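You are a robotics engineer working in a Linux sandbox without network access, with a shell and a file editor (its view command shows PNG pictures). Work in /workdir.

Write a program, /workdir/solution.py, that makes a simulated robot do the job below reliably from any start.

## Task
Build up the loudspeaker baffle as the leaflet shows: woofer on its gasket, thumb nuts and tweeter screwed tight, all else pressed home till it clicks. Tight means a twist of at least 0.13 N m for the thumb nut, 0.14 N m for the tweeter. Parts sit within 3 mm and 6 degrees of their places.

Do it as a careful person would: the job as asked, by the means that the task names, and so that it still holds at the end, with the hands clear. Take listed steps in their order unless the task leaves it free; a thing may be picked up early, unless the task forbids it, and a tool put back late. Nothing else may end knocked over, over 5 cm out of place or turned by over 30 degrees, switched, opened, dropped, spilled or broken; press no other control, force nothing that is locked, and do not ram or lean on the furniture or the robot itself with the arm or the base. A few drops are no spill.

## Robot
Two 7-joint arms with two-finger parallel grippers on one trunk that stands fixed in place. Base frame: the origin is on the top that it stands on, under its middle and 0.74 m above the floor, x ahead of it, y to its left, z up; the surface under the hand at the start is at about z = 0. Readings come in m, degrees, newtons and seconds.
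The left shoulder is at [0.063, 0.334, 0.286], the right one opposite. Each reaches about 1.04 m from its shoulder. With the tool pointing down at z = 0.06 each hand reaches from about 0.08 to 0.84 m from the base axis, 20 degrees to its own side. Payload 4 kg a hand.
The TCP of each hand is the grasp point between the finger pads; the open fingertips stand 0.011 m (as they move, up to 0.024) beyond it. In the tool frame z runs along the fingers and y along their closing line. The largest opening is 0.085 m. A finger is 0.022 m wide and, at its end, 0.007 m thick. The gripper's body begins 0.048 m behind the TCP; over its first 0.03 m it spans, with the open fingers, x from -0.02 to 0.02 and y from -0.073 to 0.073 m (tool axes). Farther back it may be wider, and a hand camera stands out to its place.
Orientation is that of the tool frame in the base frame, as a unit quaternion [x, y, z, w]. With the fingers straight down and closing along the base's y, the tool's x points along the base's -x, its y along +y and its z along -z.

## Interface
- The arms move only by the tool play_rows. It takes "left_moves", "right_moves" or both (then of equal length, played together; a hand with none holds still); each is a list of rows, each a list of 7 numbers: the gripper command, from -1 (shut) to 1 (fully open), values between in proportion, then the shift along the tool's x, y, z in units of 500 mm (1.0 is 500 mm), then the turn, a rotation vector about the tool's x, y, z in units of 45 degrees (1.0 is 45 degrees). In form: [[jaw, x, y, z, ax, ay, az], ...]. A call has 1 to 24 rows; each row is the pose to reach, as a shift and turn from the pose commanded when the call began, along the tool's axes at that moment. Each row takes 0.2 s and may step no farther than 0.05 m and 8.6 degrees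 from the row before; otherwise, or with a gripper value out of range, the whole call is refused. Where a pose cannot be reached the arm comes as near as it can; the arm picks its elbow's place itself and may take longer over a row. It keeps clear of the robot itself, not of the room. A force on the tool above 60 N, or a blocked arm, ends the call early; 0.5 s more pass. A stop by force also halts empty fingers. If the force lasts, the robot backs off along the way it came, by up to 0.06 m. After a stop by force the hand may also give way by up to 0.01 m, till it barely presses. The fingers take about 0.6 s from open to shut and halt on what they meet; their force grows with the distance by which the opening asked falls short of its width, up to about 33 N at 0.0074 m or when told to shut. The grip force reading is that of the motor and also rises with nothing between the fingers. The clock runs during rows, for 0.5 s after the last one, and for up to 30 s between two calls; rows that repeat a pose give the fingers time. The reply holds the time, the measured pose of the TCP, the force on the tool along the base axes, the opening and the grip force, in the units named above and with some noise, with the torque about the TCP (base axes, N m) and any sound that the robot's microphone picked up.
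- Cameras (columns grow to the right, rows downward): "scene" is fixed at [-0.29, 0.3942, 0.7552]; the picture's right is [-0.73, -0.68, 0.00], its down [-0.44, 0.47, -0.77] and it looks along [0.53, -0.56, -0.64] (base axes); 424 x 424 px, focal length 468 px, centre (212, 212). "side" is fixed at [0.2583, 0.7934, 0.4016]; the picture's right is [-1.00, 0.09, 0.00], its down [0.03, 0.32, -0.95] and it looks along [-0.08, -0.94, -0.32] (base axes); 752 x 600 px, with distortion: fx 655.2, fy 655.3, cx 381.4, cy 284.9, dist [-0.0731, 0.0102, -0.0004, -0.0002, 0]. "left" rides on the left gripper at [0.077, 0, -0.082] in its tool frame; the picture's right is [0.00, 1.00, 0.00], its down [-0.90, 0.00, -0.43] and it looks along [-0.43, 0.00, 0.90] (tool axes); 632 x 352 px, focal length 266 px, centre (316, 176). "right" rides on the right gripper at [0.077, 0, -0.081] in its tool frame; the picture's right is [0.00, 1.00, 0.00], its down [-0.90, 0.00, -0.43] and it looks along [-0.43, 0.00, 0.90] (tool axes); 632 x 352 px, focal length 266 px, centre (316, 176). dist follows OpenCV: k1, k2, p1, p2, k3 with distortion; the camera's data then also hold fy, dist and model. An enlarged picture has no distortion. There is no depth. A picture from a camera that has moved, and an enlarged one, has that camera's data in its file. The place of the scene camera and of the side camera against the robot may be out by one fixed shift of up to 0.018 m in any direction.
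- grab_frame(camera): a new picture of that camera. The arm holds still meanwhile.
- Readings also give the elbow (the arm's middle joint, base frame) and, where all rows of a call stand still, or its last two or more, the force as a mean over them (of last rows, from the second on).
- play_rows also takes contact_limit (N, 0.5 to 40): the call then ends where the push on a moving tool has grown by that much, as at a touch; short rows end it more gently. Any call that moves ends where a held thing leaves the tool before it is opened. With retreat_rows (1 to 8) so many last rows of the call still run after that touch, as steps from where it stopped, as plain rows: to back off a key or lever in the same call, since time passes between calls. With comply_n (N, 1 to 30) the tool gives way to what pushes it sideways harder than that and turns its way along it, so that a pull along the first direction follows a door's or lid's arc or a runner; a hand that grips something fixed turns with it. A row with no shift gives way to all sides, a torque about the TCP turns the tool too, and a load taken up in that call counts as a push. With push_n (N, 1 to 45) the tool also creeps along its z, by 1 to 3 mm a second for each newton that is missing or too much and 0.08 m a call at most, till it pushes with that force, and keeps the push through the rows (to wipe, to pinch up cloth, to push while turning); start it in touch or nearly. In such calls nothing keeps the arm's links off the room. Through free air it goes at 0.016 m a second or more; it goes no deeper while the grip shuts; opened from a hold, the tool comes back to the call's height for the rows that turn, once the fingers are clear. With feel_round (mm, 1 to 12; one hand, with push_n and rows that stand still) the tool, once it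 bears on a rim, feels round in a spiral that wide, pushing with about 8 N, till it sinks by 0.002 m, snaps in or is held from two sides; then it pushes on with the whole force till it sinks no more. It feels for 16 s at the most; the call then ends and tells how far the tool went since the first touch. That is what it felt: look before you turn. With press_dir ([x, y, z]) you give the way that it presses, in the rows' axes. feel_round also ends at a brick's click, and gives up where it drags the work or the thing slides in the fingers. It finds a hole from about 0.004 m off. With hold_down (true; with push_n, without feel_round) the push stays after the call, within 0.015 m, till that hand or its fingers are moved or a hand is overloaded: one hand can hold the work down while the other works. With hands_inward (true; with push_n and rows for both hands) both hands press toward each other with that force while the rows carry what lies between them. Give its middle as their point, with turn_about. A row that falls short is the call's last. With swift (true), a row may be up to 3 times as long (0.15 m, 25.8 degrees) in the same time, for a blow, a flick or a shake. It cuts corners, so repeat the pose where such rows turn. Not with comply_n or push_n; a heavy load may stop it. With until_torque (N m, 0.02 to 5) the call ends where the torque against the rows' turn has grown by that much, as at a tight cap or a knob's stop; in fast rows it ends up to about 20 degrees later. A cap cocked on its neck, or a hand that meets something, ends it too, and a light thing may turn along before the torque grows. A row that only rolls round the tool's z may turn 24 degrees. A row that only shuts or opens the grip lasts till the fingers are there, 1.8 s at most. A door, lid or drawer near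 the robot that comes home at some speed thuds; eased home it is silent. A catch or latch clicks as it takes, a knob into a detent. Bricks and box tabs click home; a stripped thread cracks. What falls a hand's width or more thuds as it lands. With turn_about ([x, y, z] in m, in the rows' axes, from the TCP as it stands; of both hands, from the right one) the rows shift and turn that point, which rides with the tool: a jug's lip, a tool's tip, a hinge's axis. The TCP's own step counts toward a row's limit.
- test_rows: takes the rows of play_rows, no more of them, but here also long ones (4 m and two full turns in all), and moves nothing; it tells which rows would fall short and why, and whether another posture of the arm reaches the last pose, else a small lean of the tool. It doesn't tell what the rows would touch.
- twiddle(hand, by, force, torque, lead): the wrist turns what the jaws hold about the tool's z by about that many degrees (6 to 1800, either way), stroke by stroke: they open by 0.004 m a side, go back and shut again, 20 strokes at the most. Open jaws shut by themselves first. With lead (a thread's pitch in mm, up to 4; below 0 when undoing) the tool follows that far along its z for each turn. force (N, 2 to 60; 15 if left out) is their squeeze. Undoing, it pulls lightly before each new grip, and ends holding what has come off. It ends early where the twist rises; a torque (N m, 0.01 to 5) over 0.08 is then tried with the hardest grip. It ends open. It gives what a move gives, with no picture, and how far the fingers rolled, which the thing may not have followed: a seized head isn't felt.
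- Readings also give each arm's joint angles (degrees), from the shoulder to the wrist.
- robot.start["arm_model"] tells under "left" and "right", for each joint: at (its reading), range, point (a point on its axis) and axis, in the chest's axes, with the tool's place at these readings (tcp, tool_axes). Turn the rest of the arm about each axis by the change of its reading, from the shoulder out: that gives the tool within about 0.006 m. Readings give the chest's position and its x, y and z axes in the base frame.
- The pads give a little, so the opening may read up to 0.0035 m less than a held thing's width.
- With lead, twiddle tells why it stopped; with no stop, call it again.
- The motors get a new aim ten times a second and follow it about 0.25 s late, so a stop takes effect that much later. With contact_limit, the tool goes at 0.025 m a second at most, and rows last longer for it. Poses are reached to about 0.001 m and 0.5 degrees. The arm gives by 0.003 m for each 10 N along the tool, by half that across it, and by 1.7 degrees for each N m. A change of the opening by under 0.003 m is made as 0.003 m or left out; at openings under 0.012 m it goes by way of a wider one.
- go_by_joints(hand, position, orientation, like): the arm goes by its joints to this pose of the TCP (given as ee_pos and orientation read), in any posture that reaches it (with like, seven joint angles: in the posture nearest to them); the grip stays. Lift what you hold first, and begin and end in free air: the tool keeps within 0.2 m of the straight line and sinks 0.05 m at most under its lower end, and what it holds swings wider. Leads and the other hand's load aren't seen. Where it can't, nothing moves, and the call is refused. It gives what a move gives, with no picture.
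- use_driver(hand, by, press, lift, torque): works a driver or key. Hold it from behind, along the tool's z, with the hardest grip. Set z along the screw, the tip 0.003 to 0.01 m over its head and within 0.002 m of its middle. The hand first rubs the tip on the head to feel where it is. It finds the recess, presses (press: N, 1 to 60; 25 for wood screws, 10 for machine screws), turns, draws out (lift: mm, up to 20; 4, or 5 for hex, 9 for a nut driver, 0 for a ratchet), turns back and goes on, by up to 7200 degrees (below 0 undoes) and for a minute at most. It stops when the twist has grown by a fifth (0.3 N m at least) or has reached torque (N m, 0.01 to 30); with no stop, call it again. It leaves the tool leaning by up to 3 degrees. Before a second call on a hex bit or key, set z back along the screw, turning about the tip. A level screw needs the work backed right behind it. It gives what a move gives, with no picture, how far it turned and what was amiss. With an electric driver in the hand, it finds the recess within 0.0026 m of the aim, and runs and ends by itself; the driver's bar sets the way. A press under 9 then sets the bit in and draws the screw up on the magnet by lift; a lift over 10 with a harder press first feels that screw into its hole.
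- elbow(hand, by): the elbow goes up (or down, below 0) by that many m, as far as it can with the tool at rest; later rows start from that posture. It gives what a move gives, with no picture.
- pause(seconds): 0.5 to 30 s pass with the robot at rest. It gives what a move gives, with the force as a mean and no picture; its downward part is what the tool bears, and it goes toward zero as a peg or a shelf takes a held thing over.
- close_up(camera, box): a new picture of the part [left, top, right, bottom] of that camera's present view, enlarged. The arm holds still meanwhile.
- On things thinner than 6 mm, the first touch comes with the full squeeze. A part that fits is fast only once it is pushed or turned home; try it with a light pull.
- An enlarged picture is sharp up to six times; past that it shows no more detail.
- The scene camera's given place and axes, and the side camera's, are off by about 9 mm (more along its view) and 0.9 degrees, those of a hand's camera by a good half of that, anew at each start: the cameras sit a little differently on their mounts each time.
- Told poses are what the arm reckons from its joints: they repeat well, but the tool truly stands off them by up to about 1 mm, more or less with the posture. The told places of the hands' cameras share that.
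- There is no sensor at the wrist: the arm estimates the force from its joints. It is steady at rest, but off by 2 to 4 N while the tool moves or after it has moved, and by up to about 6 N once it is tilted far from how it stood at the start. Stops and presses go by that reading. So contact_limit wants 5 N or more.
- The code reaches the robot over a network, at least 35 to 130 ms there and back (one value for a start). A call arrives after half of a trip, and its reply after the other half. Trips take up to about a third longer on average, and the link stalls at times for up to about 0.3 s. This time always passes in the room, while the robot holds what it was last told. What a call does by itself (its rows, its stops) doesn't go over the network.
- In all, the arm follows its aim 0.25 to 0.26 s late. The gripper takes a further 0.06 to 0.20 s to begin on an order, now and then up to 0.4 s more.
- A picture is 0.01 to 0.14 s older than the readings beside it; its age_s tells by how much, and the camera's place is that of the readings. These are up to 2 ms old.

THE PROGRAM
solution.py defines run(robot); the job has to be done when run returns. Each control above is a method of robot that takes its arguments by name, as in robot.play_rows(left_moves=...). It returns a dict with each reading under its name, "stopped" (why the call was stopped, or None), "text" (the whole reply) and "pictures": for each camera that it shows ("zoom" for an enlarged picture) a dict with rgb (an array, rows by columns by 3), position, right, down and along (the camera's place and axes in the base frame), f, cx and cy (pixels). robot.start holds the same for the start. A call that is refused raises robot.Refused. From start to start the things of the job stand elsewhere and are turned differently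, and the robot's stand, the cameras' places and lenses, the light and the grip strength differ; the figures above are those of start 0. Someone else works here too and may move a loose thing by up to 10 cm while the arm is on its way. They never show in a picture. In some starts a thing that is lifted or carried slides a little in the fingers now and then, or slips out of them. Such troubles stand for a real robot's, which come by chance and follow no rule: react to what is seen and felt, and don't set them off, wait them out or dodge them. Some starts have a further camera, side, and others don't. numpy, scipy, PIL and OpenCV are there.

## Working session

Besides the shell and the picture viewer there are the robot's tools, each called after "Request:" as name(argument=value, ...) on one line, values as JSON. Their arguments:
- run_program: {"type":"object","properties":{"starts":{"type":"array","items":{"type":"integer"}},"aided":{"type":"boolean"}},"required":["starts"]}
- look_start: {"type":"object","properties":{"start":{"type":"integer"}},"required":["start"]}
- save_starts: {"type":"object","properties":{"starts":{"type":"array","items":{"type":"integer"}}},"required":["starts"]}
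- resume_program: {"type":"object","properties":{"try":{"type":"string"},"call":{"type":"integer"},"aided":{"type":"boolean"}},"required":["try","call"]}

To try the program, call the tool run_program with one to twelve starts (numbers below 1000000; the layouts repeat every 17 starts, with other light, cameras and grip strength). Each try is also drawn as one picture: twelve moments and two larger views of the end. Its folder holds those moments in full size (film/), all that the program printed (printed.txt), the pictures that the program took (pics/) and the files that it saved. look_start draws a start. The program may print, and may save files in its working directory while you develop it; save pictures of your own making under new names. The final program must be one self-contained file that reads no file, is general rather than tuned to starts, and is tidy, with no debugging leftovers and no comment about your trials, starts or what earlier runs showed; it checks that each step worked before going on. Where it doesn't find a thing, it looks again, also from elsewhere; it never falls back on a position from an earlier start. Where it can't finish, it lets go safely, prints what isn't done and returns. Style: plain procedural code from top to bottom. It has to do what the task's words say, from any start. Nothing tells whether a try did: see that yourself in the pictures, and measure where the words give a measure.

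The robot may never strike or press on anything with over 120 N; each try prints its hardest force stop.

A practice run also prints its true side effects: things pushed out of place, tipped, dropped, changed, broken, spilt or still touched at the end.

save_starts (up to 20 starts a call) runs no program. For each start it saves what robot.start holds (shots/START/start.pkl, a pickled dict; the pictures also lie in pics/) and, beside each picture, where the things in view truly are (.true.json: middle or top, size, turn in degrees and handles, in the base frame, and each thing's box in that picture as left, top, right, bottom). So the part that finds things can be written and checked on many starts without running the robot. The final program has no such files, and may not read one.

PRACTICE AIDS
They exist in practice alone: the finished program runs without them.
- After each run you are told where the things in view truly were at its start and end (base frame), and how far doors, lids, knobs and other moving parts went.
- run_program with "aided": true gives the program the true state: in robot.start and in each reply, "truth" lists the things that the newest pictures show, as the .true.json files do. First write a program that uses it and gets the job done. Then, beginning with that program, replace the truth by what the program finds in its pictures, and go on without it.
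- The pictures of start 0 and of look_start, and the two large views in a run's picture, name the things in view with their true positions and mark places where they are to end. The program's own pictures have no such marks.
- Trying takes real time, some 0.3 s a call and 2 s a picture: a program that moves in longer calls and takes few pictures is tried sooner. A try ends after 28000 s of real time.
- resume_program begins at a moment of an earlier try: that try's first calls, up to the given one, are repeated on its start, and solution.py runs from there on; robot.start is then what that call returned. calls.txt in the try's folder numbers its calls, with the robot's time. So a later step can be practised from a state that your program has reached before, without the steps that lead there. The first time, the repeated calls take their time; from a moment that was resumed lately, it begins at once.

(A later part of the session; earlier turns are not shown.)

```bash
cd /workdir && ls && wc -l src/*.py tools/*.py && cat src/10_geometry.py src/20_parts.py
```

```text
pics
runs
shots
solution.py
src
start0
summ.txt
tools
   72 src/10_geometry.py
  164 src/20_parts.py
  173 src/30_edges.py
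  143 src/40_room.py
  147 src/50_move.py
  127 src/60_plan.py
  158 src/70_look.py
  219 src/75_find.py
  289 src/80_work.py
   18 src/90_run.py
   65 src/95_debug.py
   41 src/96_map.py
   23 src/97_survey.py
   19 src/98_pos.py
   19 src/99_test.py
   14 tools/build.py
   24 tools/lg.py
   29 tools/maps.py
   68 tools/off.py
   22 tools/plantest.py
   10 tools/sheet.py
   11 tools/summ.py
   16 tools/sv.py
   18 tools/truthjob.py
   13 tools/truthjob2.py
   37 tools/xlib.py
 1939 total
import cv2
import numpy as np
from scipy.spatial.transform import Rotation

MM = 0.001
X, Y, Z = np.eye(3)


# ---------------------------------------------------------------- poses (4 x 4 matrices)

def pose(position=(0, 0, 0), turn=None):
    """A pose from a position and a rotation matrix."""
    out = np.eye(4)
    out[:3, 3] = position
    if turn is not None:
        out[:3, :3] = turn
    return out


def shift(x, y, z):
    return pose((x, y, z))


def spin(axis, degrees):
    return pose(turn=Rotation.from_rotvec(np.radians(degrees) * np.asarray(axis, float)).as_matrix())


def inverse(T):
    return pose(-T[:3, :3].T @ T[:3, 3], T[:3, :3].T)


def apply(T, points):
    return np.asarray(points) @ T[:3, :3].T + T[:3, 3]


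def unit(v):
    v = np.asarray(v, float)
    return v / np.maximum(np.linalg.norm(v, axis=-1, keepdims=True), 1e-12)


def axes(z, x):
    """The rotation whose z is given and whose x is nearest to the given x."""
    z = unit(z)
    x = unit(x - z * np.dot(x, z))
    return np.column_stack([x, np.cross(z, x), z])


def nudge(step):
    """A pose from a shift (m) and a rotation vector (radians)."""
    return pose(step[:3], cv2.Rodrigues(np.asarray(step[3:], float))[0])


def difference(A, B):
    """The shift and rotation vector that lead from A to B, in A's axes."""
    D = inverse(A) @ B
    return np.concatenate([D[:3, 3], Rotation.from_matrix(D[:3, :3]).as_rotvec()])


def apart(A, B):
    """Distance (m) and angle (degrees) between two poses."""
    d = difference(A, B)
    return np.linalg.norm(d[:3]), np.degrees(np.linalg.norm(d[3:]))


def heading(v):
    return np.degrees(np.arctan2(v[1], v[0]))


def wrap(degrees, period=360):
    return (degrees + period / 2) % period - period / 2



# ---------------------------------------------------------------- the parts (given in mm, z up as assembled)

def box(x0, x1, y0, y1, z0, z1):
    return "box", np.array([x0 + x1, y0 + y1, z0 + z1]) * MM / 2, np.array([x1 - x0, y1 - y0, z1 - z0]) * MM / 2


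def drum(radius, z0, z1, x=0, y=0):
    return "drum", np.array([x, y, (z0 + z1) / 2]) * MM, np.array([radius, radius, (z1 - z0) / 2]) * MM


def ring(radius, z, x=0, y=0):
    return np.array([x, y, z]) * MM, radius * MM


def line(a, b):
    return np.array(a) * MM, np.array(b) * MM


def loop(*corners):
    return [line(a, b) for a, b in zip(corners, corners[1:] + corners[:1])]


def at(x, y, z):
    return shift(x * MM, y * MM, z * MM)


def hold(width, half, low, high, frame=np.eye(4)):
    """Where the pads may lie: they close along the frame's y, on a face from -half to half and from low to high."""
    x, z = np.meshgrid(np.linspace(-half, half, 5), np.linspace(low, high, 15))
    return dict(frame=frame, width=width * MM, face=np.column_stack([x.ravel(), z.ravel()]) * MM)


GREY = [(-1.5, 0.25), (0.05, 0.3), (-0.19, -0.02)]


def leaded(length, thickness, height, tint):
    return dict(tint=tint, solids=[box(-length / 2, length / 2, -thickness / 2, thickness / 2, 0, height),
                        drum(0.6, -7.5, 0, -7.5), drum(0.6, -7.5, 0, 7.5)], rounding=0.8 * MM,
                holds=[hold(length, thickness / 2 - 0.5, 0, height, spin(Z, 90))],
                turn=180, leans=range(-60, 61, 5), floor=-1 * MM, entry=7.5 * MM, seat=1.5 * MM, top=height * MM,
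                rests=[spin(X, 90)])


def coil(radius):
    return dict(tint=GREY, solids=[drum(radius, 0, 2), drum(radius, 18, 20)], bulk=[drum(radius - 1.5, 2, 18)],
                rings=[ring(3.25, 20)], holds=[hold(2 * radius, 2, 0, 20)],
                turn=15, leans=range(-45, 46, 15), floor=1.5 * MM, entry=13.5 * MM, seat=1.5 * MM, top=20 * MM, rests=[np.eye(4)])


EARS = [(x, y) for x in (-47.4, 47.4) for y in (-47.4, 47.4)]

# solids have edges that a picture shows; bulk only hides things and is in the way; rings and lines are further edges.
# turn: the part is the same after so many degrees.  leans: how the tool may lean against its z when fitting it.
# floor: how low the fingertips may reach on it.  entry: how far over its place it first meets what takes it.
# rests: how it lies on a bench, the handiest way first.
KINDS = {
    "mat": dict(
        solids=[box(-114, 36, -323, -273, 0, 17)], turn=360, rests=[np.eye(4)],
        lines=loop((166, 353, 0), (166, -353, 0), (-166, -353, 0), (-166, 353, 0))),
    "leaflet": dict(
        solids=[], body=[box(-5, 200, -217, 217, -10, 335)], turn=360, rests=[spin(Y, 33)],
        lines=loop((0, -57, 11), (0, -184, 11), (0, -184, 73), (0, -57, 73))
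        + loop((0, 210, 0), (0, -210, 0), (0, -210, 320), (0, 210, 320))),
    "baffle": dict(
        tint=[(-0.5, 1), (0.1, 0.7), (-0.9, -0.1)],
        solids=[box(-160, 160, -90, 90, 0, 18), drum(4, 18, 28, 136, 72), drum(2.7, 18, 28, 136, -72),
                *(drum(2.5, 18, 35, x - 80, y) for x, y in EARS)],
        rings=[ring(44.6, 18, -80), ring(19.2, 18, 30), ring(15.1, 18, 30, 64), ring(15.1, 18, 30, -64)],
        turn=360, rests=[np.eye(4)]),
    "stand": dict(solids=[box(-67, 67, -8, 8, 0, 8), box(-8, 8, -67, 67, 0, 8)], turn=90, rests=[np.eye(4)]),
    "gasket": dict(
        tint=[(-0.7, 0.1), (0.26, 0.6), (-0.4, -0.1)],
        solids=[], bulk=[], rings=[ring(63, 3), ring(47, 3)], body=[drum(63, 0, 3)],
        holds=[hold(16, 8, 0, 3, at(0, 55, 0)), hold(16, 8, 0, 3, at(0, 55, 0) @ spin(Z, 180))],
        turn=15, leans=[0], floor=-1 * MM, entry=17 * MM, seat=0, rests=[np.eye(4)]),
    "woofer": dict(
        tint=GREY,
        solids=[drum(60, 0, 3), drum(28, 36, 50.5), *(drum(9, 0, 3, x, y) for x, y in EARS)],
        bulk=[drum(40, 3, 11), drum(32, 11, 21), drum(24, 21, 36), drum(26.5, 50, 52)],
        rings=[ring(26.5, 52), ring(47, 3), *(ring(3, 3, x, y) for x, y in EARS)],
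        holds=[hold(56, 2, 36, 50, spin(Z, a)) for a in (0, 30, 60)],
        turn=90, leans=[0], floor=32 * MM, entry=14 * MM, seat=0, rests=[np.eye(4)]),
    "nut": dict(
        tint=[(-1, 1.3), (-0.05, 0.7), (-2.5, -0.4)],
        solids=[drum(8.3, 1, 13)], rings=[ring(7.5, 14), ring(2.7, 14)], bulk=[drum(7.5, 0, 14)],
        holds=[hold(16.5, 1.5, 1, 13)], turn=15, leans=range(-45, 46, 15), floor=5 * MM, entry=11 * MM, seat=4.7 * MM, pitch=0.8, rests=[np.eye(4)]),
    "tweeter": dict(
        tint=GREY,
        solids=[drum(18.8, 0, 12), drum(25.7, 12, 28), drum(16.2, 28, 36)],
        holds=[hold(51.5, 2, 12, 28)], turn=15, leans=range(-45, 46, 15), floor=15 * MM, entry=12 * MM, seat=4.5 * MM, pitch=2.3, rests=[np.eye(4)]),
    "board": dict(
        tint=[(-0.7, 0.4), (-0.8, -0.08), (-0.6, -0.15)],
        solids=[box(-28, 28, -80, 80, 0, 12), drum(3, 12, 25.5, -3, 52), drum(3, 12, 25.5, -3, -50.7)],
        rings=[ring(4.5, 12, 18, 72), ring(3.16, 12, 18, -72),
               *(ring(2.2, 12, x, y) for x in (-7.5, 7.5) for y in (21, 1.8, -17.4))],
        holds=[hold(56, 11, 0, 12, spin(Z, a)) for a in (90, -90)],
        turn=360, leans=range(-30, 31, 15), floor=3 * MM, entry=10 * MM, seat=1.5 * MM, top=12 * MM, rests=[np.eye(4)]),
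    "treble capacitor": leaded(27, 10, 20, [(0.1, 0.9), (0.15, 0.5), (-2.5, -0.5)]),
    "bass capacitor": leaded(32, 13, 25, [(-1.3, 0.3), (0.6, 2), (-0.4, 0.05)]),
    "resistor": leaded(40, 9, 16, [(0.35, 1.4), (0.02, 0.24), (-0.19, 0)]),
    "large coil": coil(19),
    "small coil": coil(14.5),
    "tube": dict(
        tint=GREY,
        solids=[drum(15, 0, 80), drum(18, 12, 15)], rings=[ring(13, 0), ring(13, 80)],
        holds=[hold(30, 2, 48, 76)], turn=15, leans=range(-60, 61, 15), floor=40 * MM, entry=12 * MM, seat=1.5 * MM, top=80 * MM, span=21 * MM,
        rests=[np.eye(4), spin(Y, 92.7)]),
}

# The leaflet's steps: the part, what takes it, its place there, and how it is made fast.
STEPS = [
    ("gasket", "baffle", at(-80, 0, 18), "lay"),
    ("woofer", "baffle", at(-80, 0, 21), "lay"),
    *(("nut", "baffle", at(x - 80, y, 24), "screw") for x, y in (EARS[0], EARS[3], EARS[1], EARS[2])),
    ("tweeter", "baffle", at(30, 0, 6), "screw"),
    ("board", "baffle", at(118, 0, 18), "press"),
    ("treble capacitor", "board", at(0, 1.8, 12), "press"),
    ("bass capacitor", "board", at(0, -17.4, 12), "press"),
    ("resistor", "board", at(0, 21, 12), "press"),
    ("large coil", "board", at(-3, -50.7, 12), "press"),
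    ("small coil", "board", at(-3, 52, 12), "press"),
    ("tube", "baffle", at(30, 64, 6), "press"),
    ("tube", "baffle", at(30, -64, 6), "press"),
]

# What must not be touched, with some air round it: the robot's own posts (base frame), the room (the mat's frame).
POSTS = [drum(62, 0, 340, 60, 330), drum(62, 0, 340, 60, -330), drum(54, 0, 90), box(-120, 88, -33, 33, 78, 120),
         box(-150, 10, -25, 25, 100, 600)]
FURNITURE = [box(420, 500, -900, 900, 0, 900), box(335, 500, -900, 900, 385, 1200),
             box(-175, 122, -560, -394, 0, 28), drum(29, 0, 136, 85, -424), box(-75, 38, -450, -406, 0, 80),
             drum(12, 0, 45, -130, -428), box(-140, 125, -560, -464, 0, 136), box(-200, 200, -900, -540, 0, 140),
             box(165, 420, -900, -475, 0, 300), box(-170, 170, 480, 900, 0, 70), box(165, 420, 480, 900, 0, 300)]


def masses(kind):
    """The solids of a kind of part that hide what lies behind them."""
    return kind["solids"] + kind.get("bulk", [])


def body(kind):
    """The solids of a kind of part that a hand has to keep clear of."""
    return kind.get("body") or masses(kind)


def skin(solids, step=6 * MM):
    """Points spread over the solids' sides."""
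    points = []
    for shape, middle, half in solids:
        x, y, z = (np.linspace(-h, h, int(2 * h / step) + 2) for h in half)
        if shape == "drum":
            rim = ring_points(np.zeros(3), half[0], step)[0]
        else:
            rim = np.array([(a, b, 0) for a in x for b in y if abs(a) == half[0] or abs(b) == half[1]])
        points += [middle + rim + height * Z for height in z]
    return np.concatenate(points)


def resting(kind, rest):
    """The part's pose when it lies in that way with its middle over the origin."""
    points = apply(rest, skin(body(kind)))
    middle = (points.min(0) + points.max(0)) / 2
    return shift(-middle[0], -middle[1], -points[:, 2].min()) @ rest
```

```bash
cd /workdir && cat src/30_edges.py src/40_room.py
```

```text
# ---------------------------------------------------------------- fitting shapes to edges in a picture

def project(view, points):
    """Pixels (counted so that a pixel's middle is whole) of points given in the base frame."""
    p = (points - view["pose"][:3, 3]) @ view["pose"][:3, :3]
    return view["f"] * p[..., :2] / np.maximum(p[..., 2:], 0.01) + view["centre"]


def on_level(view, pixels, z):
    """The points at height z that these pixels show."""
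    rays = np.concatenate([(np.asarray(pixels, float) - view["centre"]) / view["f"],
                           np.ones(np.shape(pixels)[:-1] + (1,))], -1) @ view["pose"][:3, :3].T
    eye = view["pose"][:3, 3]
    return eye + rays * (z - eye[2]) / np.minimum(rays[..., 2:], -0.05)


def in_picture(view, pixels, border=2):
    rows, columns = view["rgb"].shape[:2]
    return ((pixels >= border) & (pixels < np.array([columns, rows]) - 1 - border)).all(-1)


def hidden(solids, points, eye, shrink=0.35 * MM):
    """Which points one of the solids hides from the eye (all in the solids' frame)."""
    rays = eye - points
    rays = np.where(np.abs(rays) < 1e-9, 1e-9, rays)
    out = np.zeros(len(points), bool)
    for kind, middle, half in solids:
        start, half = points - middle, np.maximum(half - shrink, 0.1 * MM)
        a, b = (-half - start) / rays, (half - start) / rays
        enter, leave = np.minimum(a, b), np.maximum(a, b)
        if kind == "drum":
            qa = (rays[:, :2] ** 2).sum(1)
            qb = (rays[:, :2] * start[:, :2]).sum(1)
            room = qb ** 2 - qa * ((start[:, :2] ** 2).sum(1) - half[0] ** 2)
            root = np.where(room > 0, np.sqrt(np.abs(room)), -1.0)
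            enter[:, 0] = enter[:, 1] = (-qb - root) / qa
            leave[:, 0] = leave[:, 1] = (-qb + root) / qa
        out |= np.maximum(enter.max(1), 0) < np.minimum(leave.min(1), 1)
    return out


def line_points(a, b, step):
    n = max(int(np.linalg.norm(b - a) / step), 1)
    t = (np.arange(n)[:, None] + 1) / (n + 1)
    return a + t * (b - a), np.tile(unit(b - a), (n, 1))


def ring_points(middle, radius, step):
    a = np.linspace(0, 2 * np.pi, 4 * int(np.pi * radius / step / 2 + 1), endpoint=False)
    out = np.column_stack([np.cos(a), np.sin(a), 0 * a])
    return middle + radius * out, np.cross(Z, out)


def outline(shape, eye, step):
    """Points on the edges of a shape that the eye sees, with the edges' directions (shape's frame)."""
    found = [ring_points(m, r, step) for m, r in shape.get("rings", [])]
    found += [line_points(a, b, step) for a, b in shape.get("lines", [])]
    for kind, middle, half in shape["solids"]:
        if kind == "drum":
            found += [ring_points(middle + s * half[2] * Z, half[0], step) for s in (-1, 1)]
            toward = (eye - middle) * (1, 1, 0)
            cosine = half[0] / max(np.linalg.norm(toward), 1e-6)
            for s in (-1, 1) if cosine < 0.8 else ():
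                side = half[0] * (cosine * unit(toward) + s * np.sqrt(1 - cosine ** 2) * np.cross(Z, unit(toward)))
                found.append(line_points(middle + side - half[2] * Z, middle + side + half[2] * Z, step))
        elif kind == "box":
            rounding = shape.get("rounding", 0)
            for along, a, b in ((X, Y, Z), (Y, Z, X), (Z, X, Y)):
                for a, b in ((a, b), (-a, b), (a, -b), (-a, -b)):
                    edge = middle + (a + b) * (half - rounding)
                    seen = [np.dot(eye - edge, n) > 0 for n in (a, b)]
                    if any(seen):
                        out = unit(a + b) if all(seen) else unit(np.cross(along, eye - edge))
                        edge = edge + rounding * out * np.sign(np.dot(out, a + b))
                        found.append(line_points(edge - along * half, edge + along * half, step))
    points, directions = (np.concatenate(v) for v in zip(*found))
    keep = ~hidden(masses(shape), points, eye)
    return points[keep], directions[keep]


def visible_edges(view, shape, T, screens=(), spacing=5):
    """The outline of a shape at T as far as the picture shows it; screens are (solids, pose) in front of it."""
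    eye = view["pose"][:3, 3]
    step = spacing * np.linalg.norm(T[:3, 3] - eye) / view["f"]
    points, directions = outline(shape, apply(inverse(T), eye), step)
    world = apply(T, points)
    keep = in_picture(view, project(view, world))
    for solids, S in [*screens, *view["screens"]]:
        back = inverse(S)
        keep &= ~hidden(solids, apply(back, world), apply(back, eye), -0.5 * MM)
    return points[keep], directions[keep]


def pixels_and_normals(view, T, points, directions):
    pixels = project(view, apply(T, points))
    along = unit(project(view, apply(T, points + 1e-4 * directions)) - pixels)
    return pixels, along[:, ::-1] * (1, -1)


def edge_field(view, blur):
    """Per pixel the direction of the edge (angle doubled), of length near 1 where an edge is clear."""
    blur = round(blur, 1)
    if blur not in view["fields"]:
        soft = cv2.GaussianBlur(np.sqrt(view["rgb"] + 20), (0, 0), blur)
        gx, gy = (cv2.Sobel(soft, cv2.CV_32F, a, 1 - a, scale=blur / 8) for a in (1, 0))
        xx, yy, xy = (gx * gx).sum(2), (gy * gy).sum(2), (gx * gy).sum(2)
        floor = 4 * np.median((xx + yy)[::4, ::4]) + 0.012
        view["fields"][blur] = np.dstack([xx - yy, 2 * xy]) / (xx + yy + floor)[..., None]
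    return view["fields"][blur]


def edge_scores(view, poses, points, directions, blur):
    """For each of many poses, how well the picture's edges follow the outline (-1 to 1)."""
    field = edge_field(view, blur)
    turns, places = poses[:, :3, :3].transpose(0, 2, 1), poses[:, None, :3, 3]
    pixels = project(view, points @ turns + places)
    along = unit(project(view, (points + 1e-4 * directions) @ turns + places) - pixels)
    inside = in_picture(view, pixels, 0)
    at = np.where(inside[..., None], np.rint(pixels), 0).astype(int)
    g = field[at[..., 1], at[..., 0]]
    fit = g[..., 0] * (along[..., 1] ** 2 - along[..., 0] ** 2) - 2 * g[..., 1] * along[..., 0] * along[..., 1]
    return (fit * inside).mean(1)


def nearest_edges(view, pixels, normals, reach):
    """Along each normal, the offset of the best edge within reach (pixels) and how clear it is (0 to 1)."""
    offsets = np.arange(-np.ceil(reach) - 4, np.ceil(reach) + 4.1, 0.5)
    strip = 0
    for side in (-1.5, -0.5, 0.5, 1.5):
        at = (pixels + side * normals[:, ::-1] * (1, -1))[:, None] + offsets[:, None] * normals[:, None]
        strip = strip + cv2.remap(view["rgb"], at.astype(np.float32), None, cv2.INTER_LINEAR,
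                                  borderMode=cv2.BORDER_REPLICATE) / 4
    t = np.arange(-6, 7)
    slope = t * np.exp(-t ** 2 / 8.0)
    strength = np.linalg.norm(cv2.filter2D(strip, -1, (slope / slope[7:].sum())[None]), axis=2)
    clear = strength ** 2 / (strength ** 2 + 10.0 ** 2)
    peak = (strength >= np.roll(strength, 1, 1)) & (strength > np.roll(strength, -1, 1))
    merit = peak * (np.abs(offsets) <= reach) * clear * strength ** 0.3 * np.exp(-(offsets / reach) ** 2)
    best = np.clip(merit.argmax(1), 1, len(offsets) - 2)
    rows = np.arange(len(pixels))
    a, b, c = (strength[rows, best + k] for k in (-1, 0, 1))
    exact = offsets[best] + 0.5 * np.clip(0.5 * (c - a) / np.maximum(2 * b - a - c, 1e-6), -1, 1)
    return exact, np.where(merit[rows, best] > 0, clear[rows, best], 0)


def refine(view, shape, T, frame, freedom, screens=(), reaches=(6, 4, 3, 2.5, 2, 2)):
    """Move the shape onto the picture's edges.

    freedom tells how far it may be off along (m) and about (radians) the axes of frame.
    Returns its pose and the share of its outline that lies on edges.
    """
    free = np.flatnonzero(freedom)
    basis = np.eye(6)[free] * np.asarray(freedom)[free, None]
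    local, total, share = inverse(frame) @ T, np.zeros(len(free)), 0.0
    for reach in reaches:
        points, directions = visible_edges(view, shape, T, screens)
        if len(points) < 12:
            return T, 0.0
        pixels, normals = pixels_and_normals(view, T, points, directions)
        offsets, clear = nearest_edges(view, pixels, normals, reach)
        moved = [project(view, apply(frame @ nudge((total + 0.01 * e) @ basis) @ local, points))
                 for e in np.eye(len(free))]
        J = np.column_stack([100 * ((m - pixels) * normals).sum(1) for m in moved])
        step = np.zeros(len(free))
        for _ in range(4):
            weight = clear / (1 + ((offsets - J @ step) / (0.3 * reach)) ** 2) ** 2 / 9
            step = np.linalg.solve(J.T * weight @ J + np.eye(len(free)), J.T * weight @ offsets - total)
        total += step
        T = frame @ nudge(total @ basis) @ local
        share = np.mean((clear > 0.4) & (np.abs(offsets - J @ step) < 1.5))
    return T, share



# ---------------------------------------------------------------- where an arm can go

SHOULDERS = {"left": np.array([0.06, 0.33, 0.2857]), "right": np.array([0.06, -0.33, 0.2857])}
UPPER_ARM, FOREARM, WRIST = 0.4208, 0.3144, 0.3095
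WIDEST = 85.3 * MM
DOWN = spin(X, 180)


def fingertip(opening):
    """How far the fingertips stand beyond the TCP: they come forward as the jaws close."""
    return np.sqrt((57.5 * MM) ** 2 - (37 * MM - (WIDEST - opening) / 2) ** 2) - 33 * MM


def pads(opening):
    """The fingers as solids in the tool's frame."""
    y, z = opening / MM / 2, fingertip(opening) / MM
    return [solid for s in (-1, 1) for solid in (box(-11, 11, *sorted((s * y, s * (y + 7.5))), z - 38, z),
                                                 box(-14, 14, *sorted((s * (y + 2), s * (y + 16))), z - 60, z - 25))]


def hand_balls(opening):
    """The hand as balls (x, y, z, radius) in the tool's frame."""
    y, z = opening / MM / 2, fingertip(opening) / MM
    half = [(x, y + 3.5, z - back, 3.5) for x in (-7.5, -2.5, 2.5, 7.5) for back in (3.5, 9, 15, 21, 28, 35)]
    half += [(x, y + out, z, 0) for x in (-11, 11) for out in (0, 7)]
    half += [(x, y + out, z - back, 6) for x in (-8, 8) for out, back in ((7, 31), (12, 38), (18, 44), (24, 51))]
    half += [(x, t * (y + 25) + (1 - t) * 62, z - 88 + 37 * t, 12) for x in (-5, 5) for t in (0, 0.4, 0.75)]
    half += [(x, t * (y + 7) + (1 - t) * 13, -70 + t * (z + 25), 8) for x in (-13, 13) for t in (0.1, 0.5, 0.9)]
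    half += [(0, 15, -72, 24), (-45, 10, -84, 16), (-45, 10, -100, 16), (66, 26, -138, 23), (86, 6, -82, 17)]
    whole = half + [(x, -y, z, r) for x, y, z, r in half]
    whole += [(60, 0, -96, 18), (88, 0, -97, 18), (66, 0, -138, 23), (0, 0, -310, 55)]
    whole += [(0, 0, z, 44) for z in (-108, -135, -165, -200, -235, -270)]
    return np.array(whole) * MM


def load_balls(kind, T):
    """A part as balls, with T its pose in the tool's frame."""
    points = apply(T, skin(body(kind), 12 * MM))
    return np.column_stack([points, np.full(len(points), 1 * MM)])


def named(job, name):
    return [t for t in job["things"] if t["name"] == name]


def obstacles(job, but=None):
    """All that is in a hand's way, as (solids, pose)."""
    found = [(POSTS, np.eye(4))] + [(FURNITURE, mat["pose"]) for mat in named(job, "mat")]
    return found + [(body(KINDS[t["name"]]), t["pose"]) for t in job["things"] if t is not but]


def clearance(bodies, tools, balls, enough=30 * MM):
    """For each tool pose, the least gap between its balls and the bench or the bodies."""
    points = (balls[:, :3] @ tools[:, :3, :3].transpose(0, 2, 1) + tools[:, None, :3, 3]).reshape(-1, 3)
    radii = np.tile(balls[:, 3], len(tools))
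    gaps, lowest = np.minimum(points[:, 2] - radii, enough), points[:, 2] - radii - enough
    for solids, T in bodies:
        for shape, middle, half in solids:
            centre, reach = apply(T, middle), np.abs(T[:3, :3]) @ half
            near = np.flatnonzero(lowest < centre[2] + reach[2])
            for k in (1, 0):
                near = near[np.abs(points[near, k] - centre[k]) < reach[k] + radii[near] + enough]
            out = np.abs((points[near] - centre) @ T[:3, :3])
            if shape == "drum":
                out[:, 0], out[:, 1] = np.hypot(out[:, 0], out[:, 1]), -1
            out -= half
            gap = np.linalg.norm(np.maximum(out, 0), axis=1) + np.minimum(out.max(1), 0)
            gaps[near] = np.minimum(gaps[near], gap - radii[near])
    return gaps.reshape(len(tools), -1).min(1)


def about(axis, angles):
    return Rotation.from_rotvec(np.outer(angles, axis))


def stances(hand, tools):
    """Tool poses in terms that suit the arm: the wrist's distance and bearing from the shoulder, the TCP's height,
    the tool's lean (two numbers) and its roll, which is 0 with the camera on the far side (m and radians)."""
    wrist = tools[:, :3, 3] - WRIST * tools[:, :3, 2] - SHOULDERS[hand]
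    bearing = np.arctan2(wrist[:, 1], wrist[:, 0])
    local = (about(Z, -bearing) * Rotation.from_matrix(tools[:, :3, :3])).as_matrix()
    lean = unit(np.cross(-Z, local[:, :, 2])) * np.arccos(np.clip(-local[:, 2:, 2], -1, 1))
    camera = Rotation.from_rotvec(-lean).apply(local[:, :, 0])
    return np.column_stack([np.hypot(wrist[:, 0], wrist[:, 1]), bearing, tools[:, 2, 3], lean[:, :2],
                            np.arctan2(camera[:, 1], camera[:, 0])])


def tools_at(hand, stance):
    """The inverse of stances."""
    distance, bearing, height, lean_x, lean_y, roll = stance.T
    turns = about(Z, bearing) * Rotation.from_rotvec(np.column_stack([lean_x, lean_y, 0 * roll])) * about(Z, roll)
    tools = np.tile(np.eye(4), (len(stance), 1, 1))
    tools[:, :3, :3] = turns.as_matrix() @ DOWN[:3, :3]
    tools[:, :3, 3] = SHOULDERS[hand] + about(Z, bearing).apply(X) * distance[:, None] + WRIST * tools[:, :3, 2]
    tools[:, 2, 3] = height
    return tools


def joint_angles(hand, tools):
    """The joint angles (degrees) for each tool pose, with the elbow straight up."""
    wrist = tools[:, :3, 3] - WRIST * tools[:, :3, 2] - SHOULDERS[hand]
    bearing, out = np.arctan2(wrist[:, 1], wrist[:, 0]), np.hypot(wrist[:, 0], wrist[:, 1])
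    bend = np.arccos(np.clip(((wrist ** 2).sum(1) - UPPER_ARM ** 2 - FOREARM ** 2) / (2 * UPPER_ARM * FOREARM), -1, 1))
    pitch = np.arctan2(out, wrist[:, 2]) - np.arctan2(FOREARM * np.sin(bend), UPPER_ARM + FOREARM * np.cos(bend))
    rest = (about(Z, bearing) * about(Y, pitch + bend)).inv().as_matrix() @ tools[:, :3, :3] * (-1, -1, 1)
    sign = np.where(rest[:, 0, 2] < 0, -1, 1)
    side = 1 if hand == "left" else -1
    return np.degrees(np.column_stack([
        -side * bearing, pitch, 0 * bend, bend, side * np.arctan2(sign * rest[:, 1, 2], sign * rest[:, 0, 2]),
        sign * np.arccos(np.clip(rest[:, 2, 2], -1, 1)), side * np.arctan2(sign * rest[:, 2, 1], -sign * rest[:, 2, 0])]))


def strain(hand, tools):
    """How awkward each tool pose is for the arm: 0 when easy, infinite when out of reach."""
    joints, stance = np.abs(joint_angles(hand, tools)), stances(hand, tools)
    shares = [(joints[:, 3] - 130) / 13, (45 - joints[:, 3]) / 25, (joints[:, 5] - 95) / 18, (joints[:, 0] - 110) / 50,
              (np.degrees(np.abs(stance[:, 5])) - 100) / 65]
    shares = np.maximum(shares, 0)
    return np.where((shares > 1).any(0) | (stance[:, 0] < 0.15), np.inf, 2 * (shares ** 2).sum(0))


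def between(hand, a, b):
    """Tool poses from one stance to another, in small steps."""
    count = int(max(np.abs(b - a) / (0.008, 0.015, 0.008, 0.02, 0.02, 0.06))) + 2
    return tools_at(hand, np.linspace(a, b, count))


def route(hand, start, goal, bodies, balls, room=12 * MM):
    """The lowest way up, across and down from start to goal that keeps clear: its three legs, or None."""
    ends = np.array([start, goal])
    a, b = stances(hand, ends)
    gaps = clearance(bodies, ends, balls)
    for height in np.arange(min(a[2], b[2]), 0.42, 0.015):
        up, over = a.copy(), b.copy()
        up[2], over[2] = max(a[2], height), max(b[2], height)
        legs = [between(hand, a, up), between(hand, up, over), between(hand, over, b)]
        gone = np.linalg.norm(legs[1][:, None, :3, 3] - ends[:, :3, 3], axis=2)
        needs = [gaps[0], (gaps + 0.15 * gone).min(1), gaps[1]]
        if all((clearance(bodies, legs[k], balls) > np.minimum(needs[k], room) - 1 * MM).all() for k in (1, 0, 2)):
            return legs
    return None
```

```bash
cd /workdir && cat src/50_move.py src/60_plan.py
```

```text
# ---------------------------------------------------------------- moving a hand

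def require(condition, what):
    """Break off the present attempt unless the condition holds."""
    if not condition:
        raise RuntimeError(what)


def command(job, control, **arguments):
    reply = getattr(job["robot"], control)(**arguments)
    if "left_ee_pos" in reply:
        job["reading"] = reply
        job["clicks"] += reply["text"].count("snap") + reply["text"].count("click")
    return reply


def tool_pose(job, hand):
    return pose(job["reading"][hand + "_ee_pos"], Rotation.from_quat(job["reading"][hand + "_orientation"]).as_matrix())


def opening(job, hand):
    return job["reading"][hand + "_gripper_width"]


def raised(T, height):
    return shift(0, 0, height) @ T


def rows_from(job, hand, tools):
    """The rows that lead from the pose last asked of the hand through these poses."""
    rows, turn = [], np.zeros(3)
    for T in tools:
        d = difference(job["aim"][hand], T)
        turn = min((d[3:], d[3:] - 2 * np.pi * unit(d[3:])), key=lambda v: np.linalg.norm(v - turn))
        rows.append([job["jaw"][hand], *(d[:3] / 0.5).tolist(), *(np.degrees(turn) / 45).tolist()])
    return {hand + "_moves": rows}


def play(job, hand, tools, **options):
    """Take the tool through these poses, one a row; the last reply.

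    The joints move in small jumps, so the pose asked is a better base for the next rows than the pose read,
    as long as the two agree.
    """
    for first in range(0, len(tools), 20):
        some = tools[first:first + 20]
        reply = command(job, "play_rows", **rows_from(job, hand, some), **options)
        error = difference(some[-1], tool_pose(job, hand))
        astray = reply["stopped"] or "push_n" in options or np.linalg.norm(error[:3]) > 1.3 * MM
        job["aim"][hand] = some[-1] @ nudge(error if astray else 0.3 * error)
        if reply["stopped"]:
            break
    return reply


def paced(tools, stride):
    """Rows along a finely stepped way, slower at its ends."""
    steps = np.array([apart(a, b) for a, b in zip(tools, tools[1:])])
    effort = np.concatenate([[0], np.cumsum(np.maximum(steps[:, 0] / stride, steps[:, 1] / 8) + 1e-9)])
    count = int(effort[-1]) + 2
    marks = np.interp(np.arange(1, count + 1), [0, 1, count - 1, count], [0, 0.5, count - 1.5, count - 1])
    places = np.interp(marks / (count - 1) * effort[-1], effort, np.arange(len(tools)))
    firsts = np.minimum(places.astype(int), len(tools) - 2)
    return [tools[k] @ nudge((p - k) * difference(tools[k], tools[k + 1])) for k, p in zip(firsts, places)]


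def straight(job, hand, goal, stride=0.03, rest=0, **options):
    """Move the tool along a straight line, and keep it there for some rows."""
    return play(job, hand, paced([job["aim"][hand], goal], stride) + [goal] * rest, **options)


def settle(job, hand, goal):
    """Bring the tool as exactly to a nearby pose as its joints allow."""
    for _ in range(3):
        require(not straight(job, hand, goal, rest=1)["stopped"], "the hand met something")
        if near(tool_pose(job, hand), goal, 0.8 * MM, 0.5):
            break
    require(near(tool_pose(job, hand), goal, 2.5 * MM, 2), "the hand fell short")


def near(A, B, distance, degrees):
    return np.all(np.less(apart(A, B), (distance, degrees)))


def set_jaws(job, hand, width):
    job["jaw"][hand] = float(np.clip(2 * width / WIDEST - 1, -1, 1))
    return play(job, hand, [job["aim"][hand]])


def sample(tools, count):
    return [tools[round(k)] for k in np.linspace(0, len(tools) - 1, min(len(tools), count))]


def reachable(job, hand, tools):
    """Whether the arm says that it can follow these poses from where it stands."""
    try:
        return "every row is in reach" in command(job, "test_rows", **rows_from(job, hand, sample(tools, 24)))["text"]
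    except job["robot"].Refused:
        return False


def way_to(job, hand, start, goal, load=None, width=WIDEST):
    """Rows that lead clear of everything from start to goal, or None; load is what the hand carries."""
    balls = hand_balls(width)
    if load:
        balls = np.concatenate([balls, load_balls(KINDS[load["thing"]["name"]], load["held"])])
    legs = route(hand, start, goal, obstacles(job, load and load["thing"]), balls)
    if legs is None:
        return None
    legs = [leg for leg in legs if not near(leg[0], leg[-1], 1 * MM, 0.5)]
    return [T for leg in legs for T in paced(leg, 0.035 if load else 0.045)] + [goal]


def travel(job, hand, goal, load=None):
    """Go to a pose in free air."""
    tools = way_to(job, hand, job["aim"][hand], goal, load, opening(job, hand))
    require(tools and reachable(job, hand, tools), "no way leads there")
    require(not play(job, hand, tools)["stopped"], "the hand was stopped on its way")
    if not near(tool_pose(job, hand), goal, 3 * MM, 2):
        settle(job, hand, goal)


def parking(hand):
    side = 1 if hand == "left" else -1
    return tools_at(hand, np.array([[0.36, 0.6 * side, 0.3, 0, 0, 0]]))[0]


def straighten(job, hand, goal):
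    """Go by the joints to a high pose, so that the arm ends with its elbow up and its wrist unwound."""
    command(job, "go_by_joints", hand=hand, position=goal[:3, 3].tolist(),
            orientation=Rotation.from_matrix(goal[:3, :3]).as_quat().tolist(),
            like=joint_angles(hand, goal[None])[0].tolist())
    job["aim"][hand] = tool_pose(job, hand)


def park(job, hand):
    """Take an empty hand out of the way."""
    if apart(tool_pose(job, hand), parking(hand))[0] > 0.02:
        travel(job, hand, parking(hand))
    if abs(job["reading"][hand + "_joint angles"][2]) > 25:
        straighten(job, hand, parking(hand))


def other(hand):
    return "right" if hand == "left" else "left"


# ---------------------------------------------------------------- choosing how to take and bring a part

BACK = 45 * MM
STEEPEST = 61


def grip_on(place, lean, supports):
    """The tool's pose in a hold's frame that lays the pads on most of its face, or None.

    The fingertips stay over the supports, given as (the hold's frame, the height to stay over).
    """
    turn = spin(Y, 180 + lean)
    across, along = turn[[0, 2], 0], turn[[0, 2], 2]
    middle = place["face"].mean(0)
    tips = middle + np.mgrid[-24:24.1:0.5, -24:24.1:0.5].reshape(2, -1).T * MM
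    for frame, level in supports:
        up = frame[2, [0, 2]]
        tips = tips[tips @ up - 11 * MM * abs(across @ up) + frame[2, 3] > level - 1e-6]
    offsets = place["face"] - tips[:, None]
    inside = np.minimum(11 * MM - np.abs(offsets @ across), 18 * MM - np.abs(offsets @ along + 18 * MM))
    cover = np.clip(inside / (3 * MM), 0, 1).mean(1)
    if not len(tips) or cover.max() < 0.03:
        return None, 0
    best = np.argmax(cover - 2 * np.linalg.norm(tips - 8 * MM * along - middle, axis=1))
    return shift(tips[best, 0], 0, tips[best, 1]) @ turn @ shift(0, 0, -fingertip(place["width"])), cover[best]


def ease(hand, tools, width, bodies):
    """For each pose in which the fingers are to shut or open: its cost, the opening and the shift that leads away."""
    best = np.full(len(tools), np.inf), np.zeros(len(tools)), np.zeros((len(tools), 3))
    upward = np.tile(BACK * Z, (len(tools), 1))
    for extra, spare, away in ((0, 16, upward), (1, 8, upward), (2, 10, -BACK * tools[:, :3, 2])):
        gap = min(width + spare * MM, WIDEST)
        line_out = np.repeat(tools[None], 4, 0)
        line_out[:, :, :3, 3] += np.array([0.08, 0.35, 0.7, 1])[:, None, None] * away
        cost = extra + np.maximum(strain(hand, tools), strain(hand, line_out[-1]))
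        some = np.flatnonzero(cost < best[0])
        if not len(some):
            continue
        room = clearance(bodies, line_out[:, some].reshape(-1, 4, 4), hand_balls(gap)).reshape(4, -1).min(0)
        room = np.minimum(room, clearance(bodies, line_out[-1, some], hand_balls(WIDEST)))
        free = np.minimum(*(clearance(bodies, tools[some], hand_balls(w)) for w in (gap, width))) > -1.1 * MM
        cost[some] += np.where(free & (room > 0.5 * MM), 12 * np.exp(-np.maximum(room, 0) / (1.5 * MM)), np.inf)
        better = some[cost[some] < best[0][some]]
        best[0][better], best[1][better], best[2][better] = cost[better], gap, away[better]
    return best


def upright_ways(kind, poses, frame, lean):
    """Of the poses and their look-alike turns, those in which the leaning tool comes from above and closes level."""
    turned = np.array([T @ spin(Z, angle) for T in poses for angle in range(0, 360, kind["turn"])])
    tools = turned @ frame @ spin(Y, 180 + lean)
    good = (np.abs(tools[:, 2, 1]) < 0.08) & (-tools[:, 2, 2] > np.cos(np.radians(STEEPEST)))
    return turned[good], np.flatnonzero(good) // (360 // kind["turn"])


def transfers(job, thing, sources, targets, final, extras=None):
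    """Ways to take the thing from one of the source poses to one of the target poses, the easiest first."""
    kind, bodies, plans = KINDS[thing["name"]], obstacles(job, thing), []
    for place in kind["holds"]:
        for lean in kind["leans"] if final else range(-180, 180, 15):
            (starts, source), (ends, target) = (upright_ways(kind, p, place["frame"], lean) for p in (sources, targets))
            if not len(starts) or not len(ends):
                continue
            supports = [(starts[0] @ place["frame"], thing["ground"] + 1.2 * MM),
                        (ends[0] @ place["frame"], ends[0][2, 3] + kind["floor"] if final else 1.5 * MM)]
            grip, cover = grip_on(place, lean, supports)
            if grip is None:
                continue
            grip = place["frame"] @ grip
            tilts = np.degrees(np.arccos(np.clip([-(T @ grip)[2, 2] for T in (starts[0], ends[0])], -1, 1)))
            for hand in SHOULDERS:
                taking = ease(hand, starts @ grip, place["width"], bodies)
                if np.isinf(taking[0]).all():
                    continue
                leaving = ease(hand, ends @ grip, place["width"], bodies)
                eyes = unit((ends @ grip @ MOUNT)[:, :3, 3] - ends[:, :3, 3])
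                leaving[0][:] += 1.5 * final / np.maximum(eyes[:, 2], 0.1)
                rolls = [stances(hand, T @ grip)[:, 5] for T in (starts, ends)]
                cost = taking[0][:, None] + leaving[0] + 0.3 * np.abs(rolls[0][:, None] - rolls[1])
                cost += ((tilts / 40) ** 2).sum() - 2 * cover + (0 if extras is None else extras[target])
                for number in set(source):
                    mine = np.where((source == number)[:, None], cost, np.inf)
                    for i, j in zip(*np.unravel_index(np.argsort(mine, None)[:12:4], cost.shape)):
                        if np.isfinite(mine[i, j]):
                            plans.append(dict(cost=cost[i, j], hand=hand, grip=grip, width=place["width"], final=final,
                                              source=number, start=starts[i], end=ends[j],
                                              taking=(taking[1][i], taking[2][i]), leaving=(leaving[1][j], leaving[2][j])))
    return sorted(plans, key=lambda plan: plan["cost"])


def free_spots(job, thing, count=5):
    """Places on the mat, near the thing, with room all round."""
    grid = apply(named(job, "mat")[0]["pose"], np.mgrid[-0.19:0.13:0.02, -0.31:0.32:0.02, 0:1].reshape(3, -1).T)
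    radius = np.linalg.norm(np.ptp(skin(body(KINDS[thing["name"]])), axis=0)) / 2
    heights = np.array([pose(p) for p in grid])
    flat = [(solids, shift(0, 0, 0.5) @ T) for solids, T in obstacles(job, thing)]
    room = clearance(flat, shift(0, 0, 0.5) @ heights, np.array([[0, 0, 0.005, radius]]), 0.05)
    cost = np.where(room > 5 * MM, 0.1 * np.linalg.norm(grid - thing["pose"][:3, 3], axis=1) - room, np.inf)
    spots = []
    while len(spots) < count and np.isfinite(cost.min()):
        spots.append(grid[cost.argmin()])
        cost[np.linalg.norm(grid - spots[-1], axis=1) < 0.07] = np.inf
    return spots


def detours(job, thing, goal):
    """Ways to lay the thing on a free spot so that it can be taken better from there."""
    kind, plans = KINDS[thing["name"]], []
    for rank, rest in enumerate(kind["rests"]):
        yaws = [0] if kind["turn"] < 90 and rest[2, 2] > 0.99 else range(0, 360, 30)
        stops = [pose(spot) @ spin(Z, yaw) @ resting(kind, rest) for spot in free_spots(job, thing) for yaw in yaws]
        onward = np.full(len(stops), 30.0 + 10 * rank)
        for plan in transfers(job, dict(thing, ground=0), stops, [goal], True) if stops else ():
            onward[plan["source"]] = min(onward[plan["source"]], plan["cost"])
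        plans += transfers(job, thing, [thing["pose"]], stops, False, onward + 4) if stops else []
    return plans


def plans_for(job, thing, goal):
    """Ways to go on with the thing, straight to its goal or by way of a free spot, the easiest first."""
    plans = transfers(job, thing, [thing["pose"]], [goal], True)
    if not plans or plans[0]["cost"] > 10:
        plans += detours(job, thing, goal)
    return sorted(plans, key=lambda plan: plan["cost"])
```

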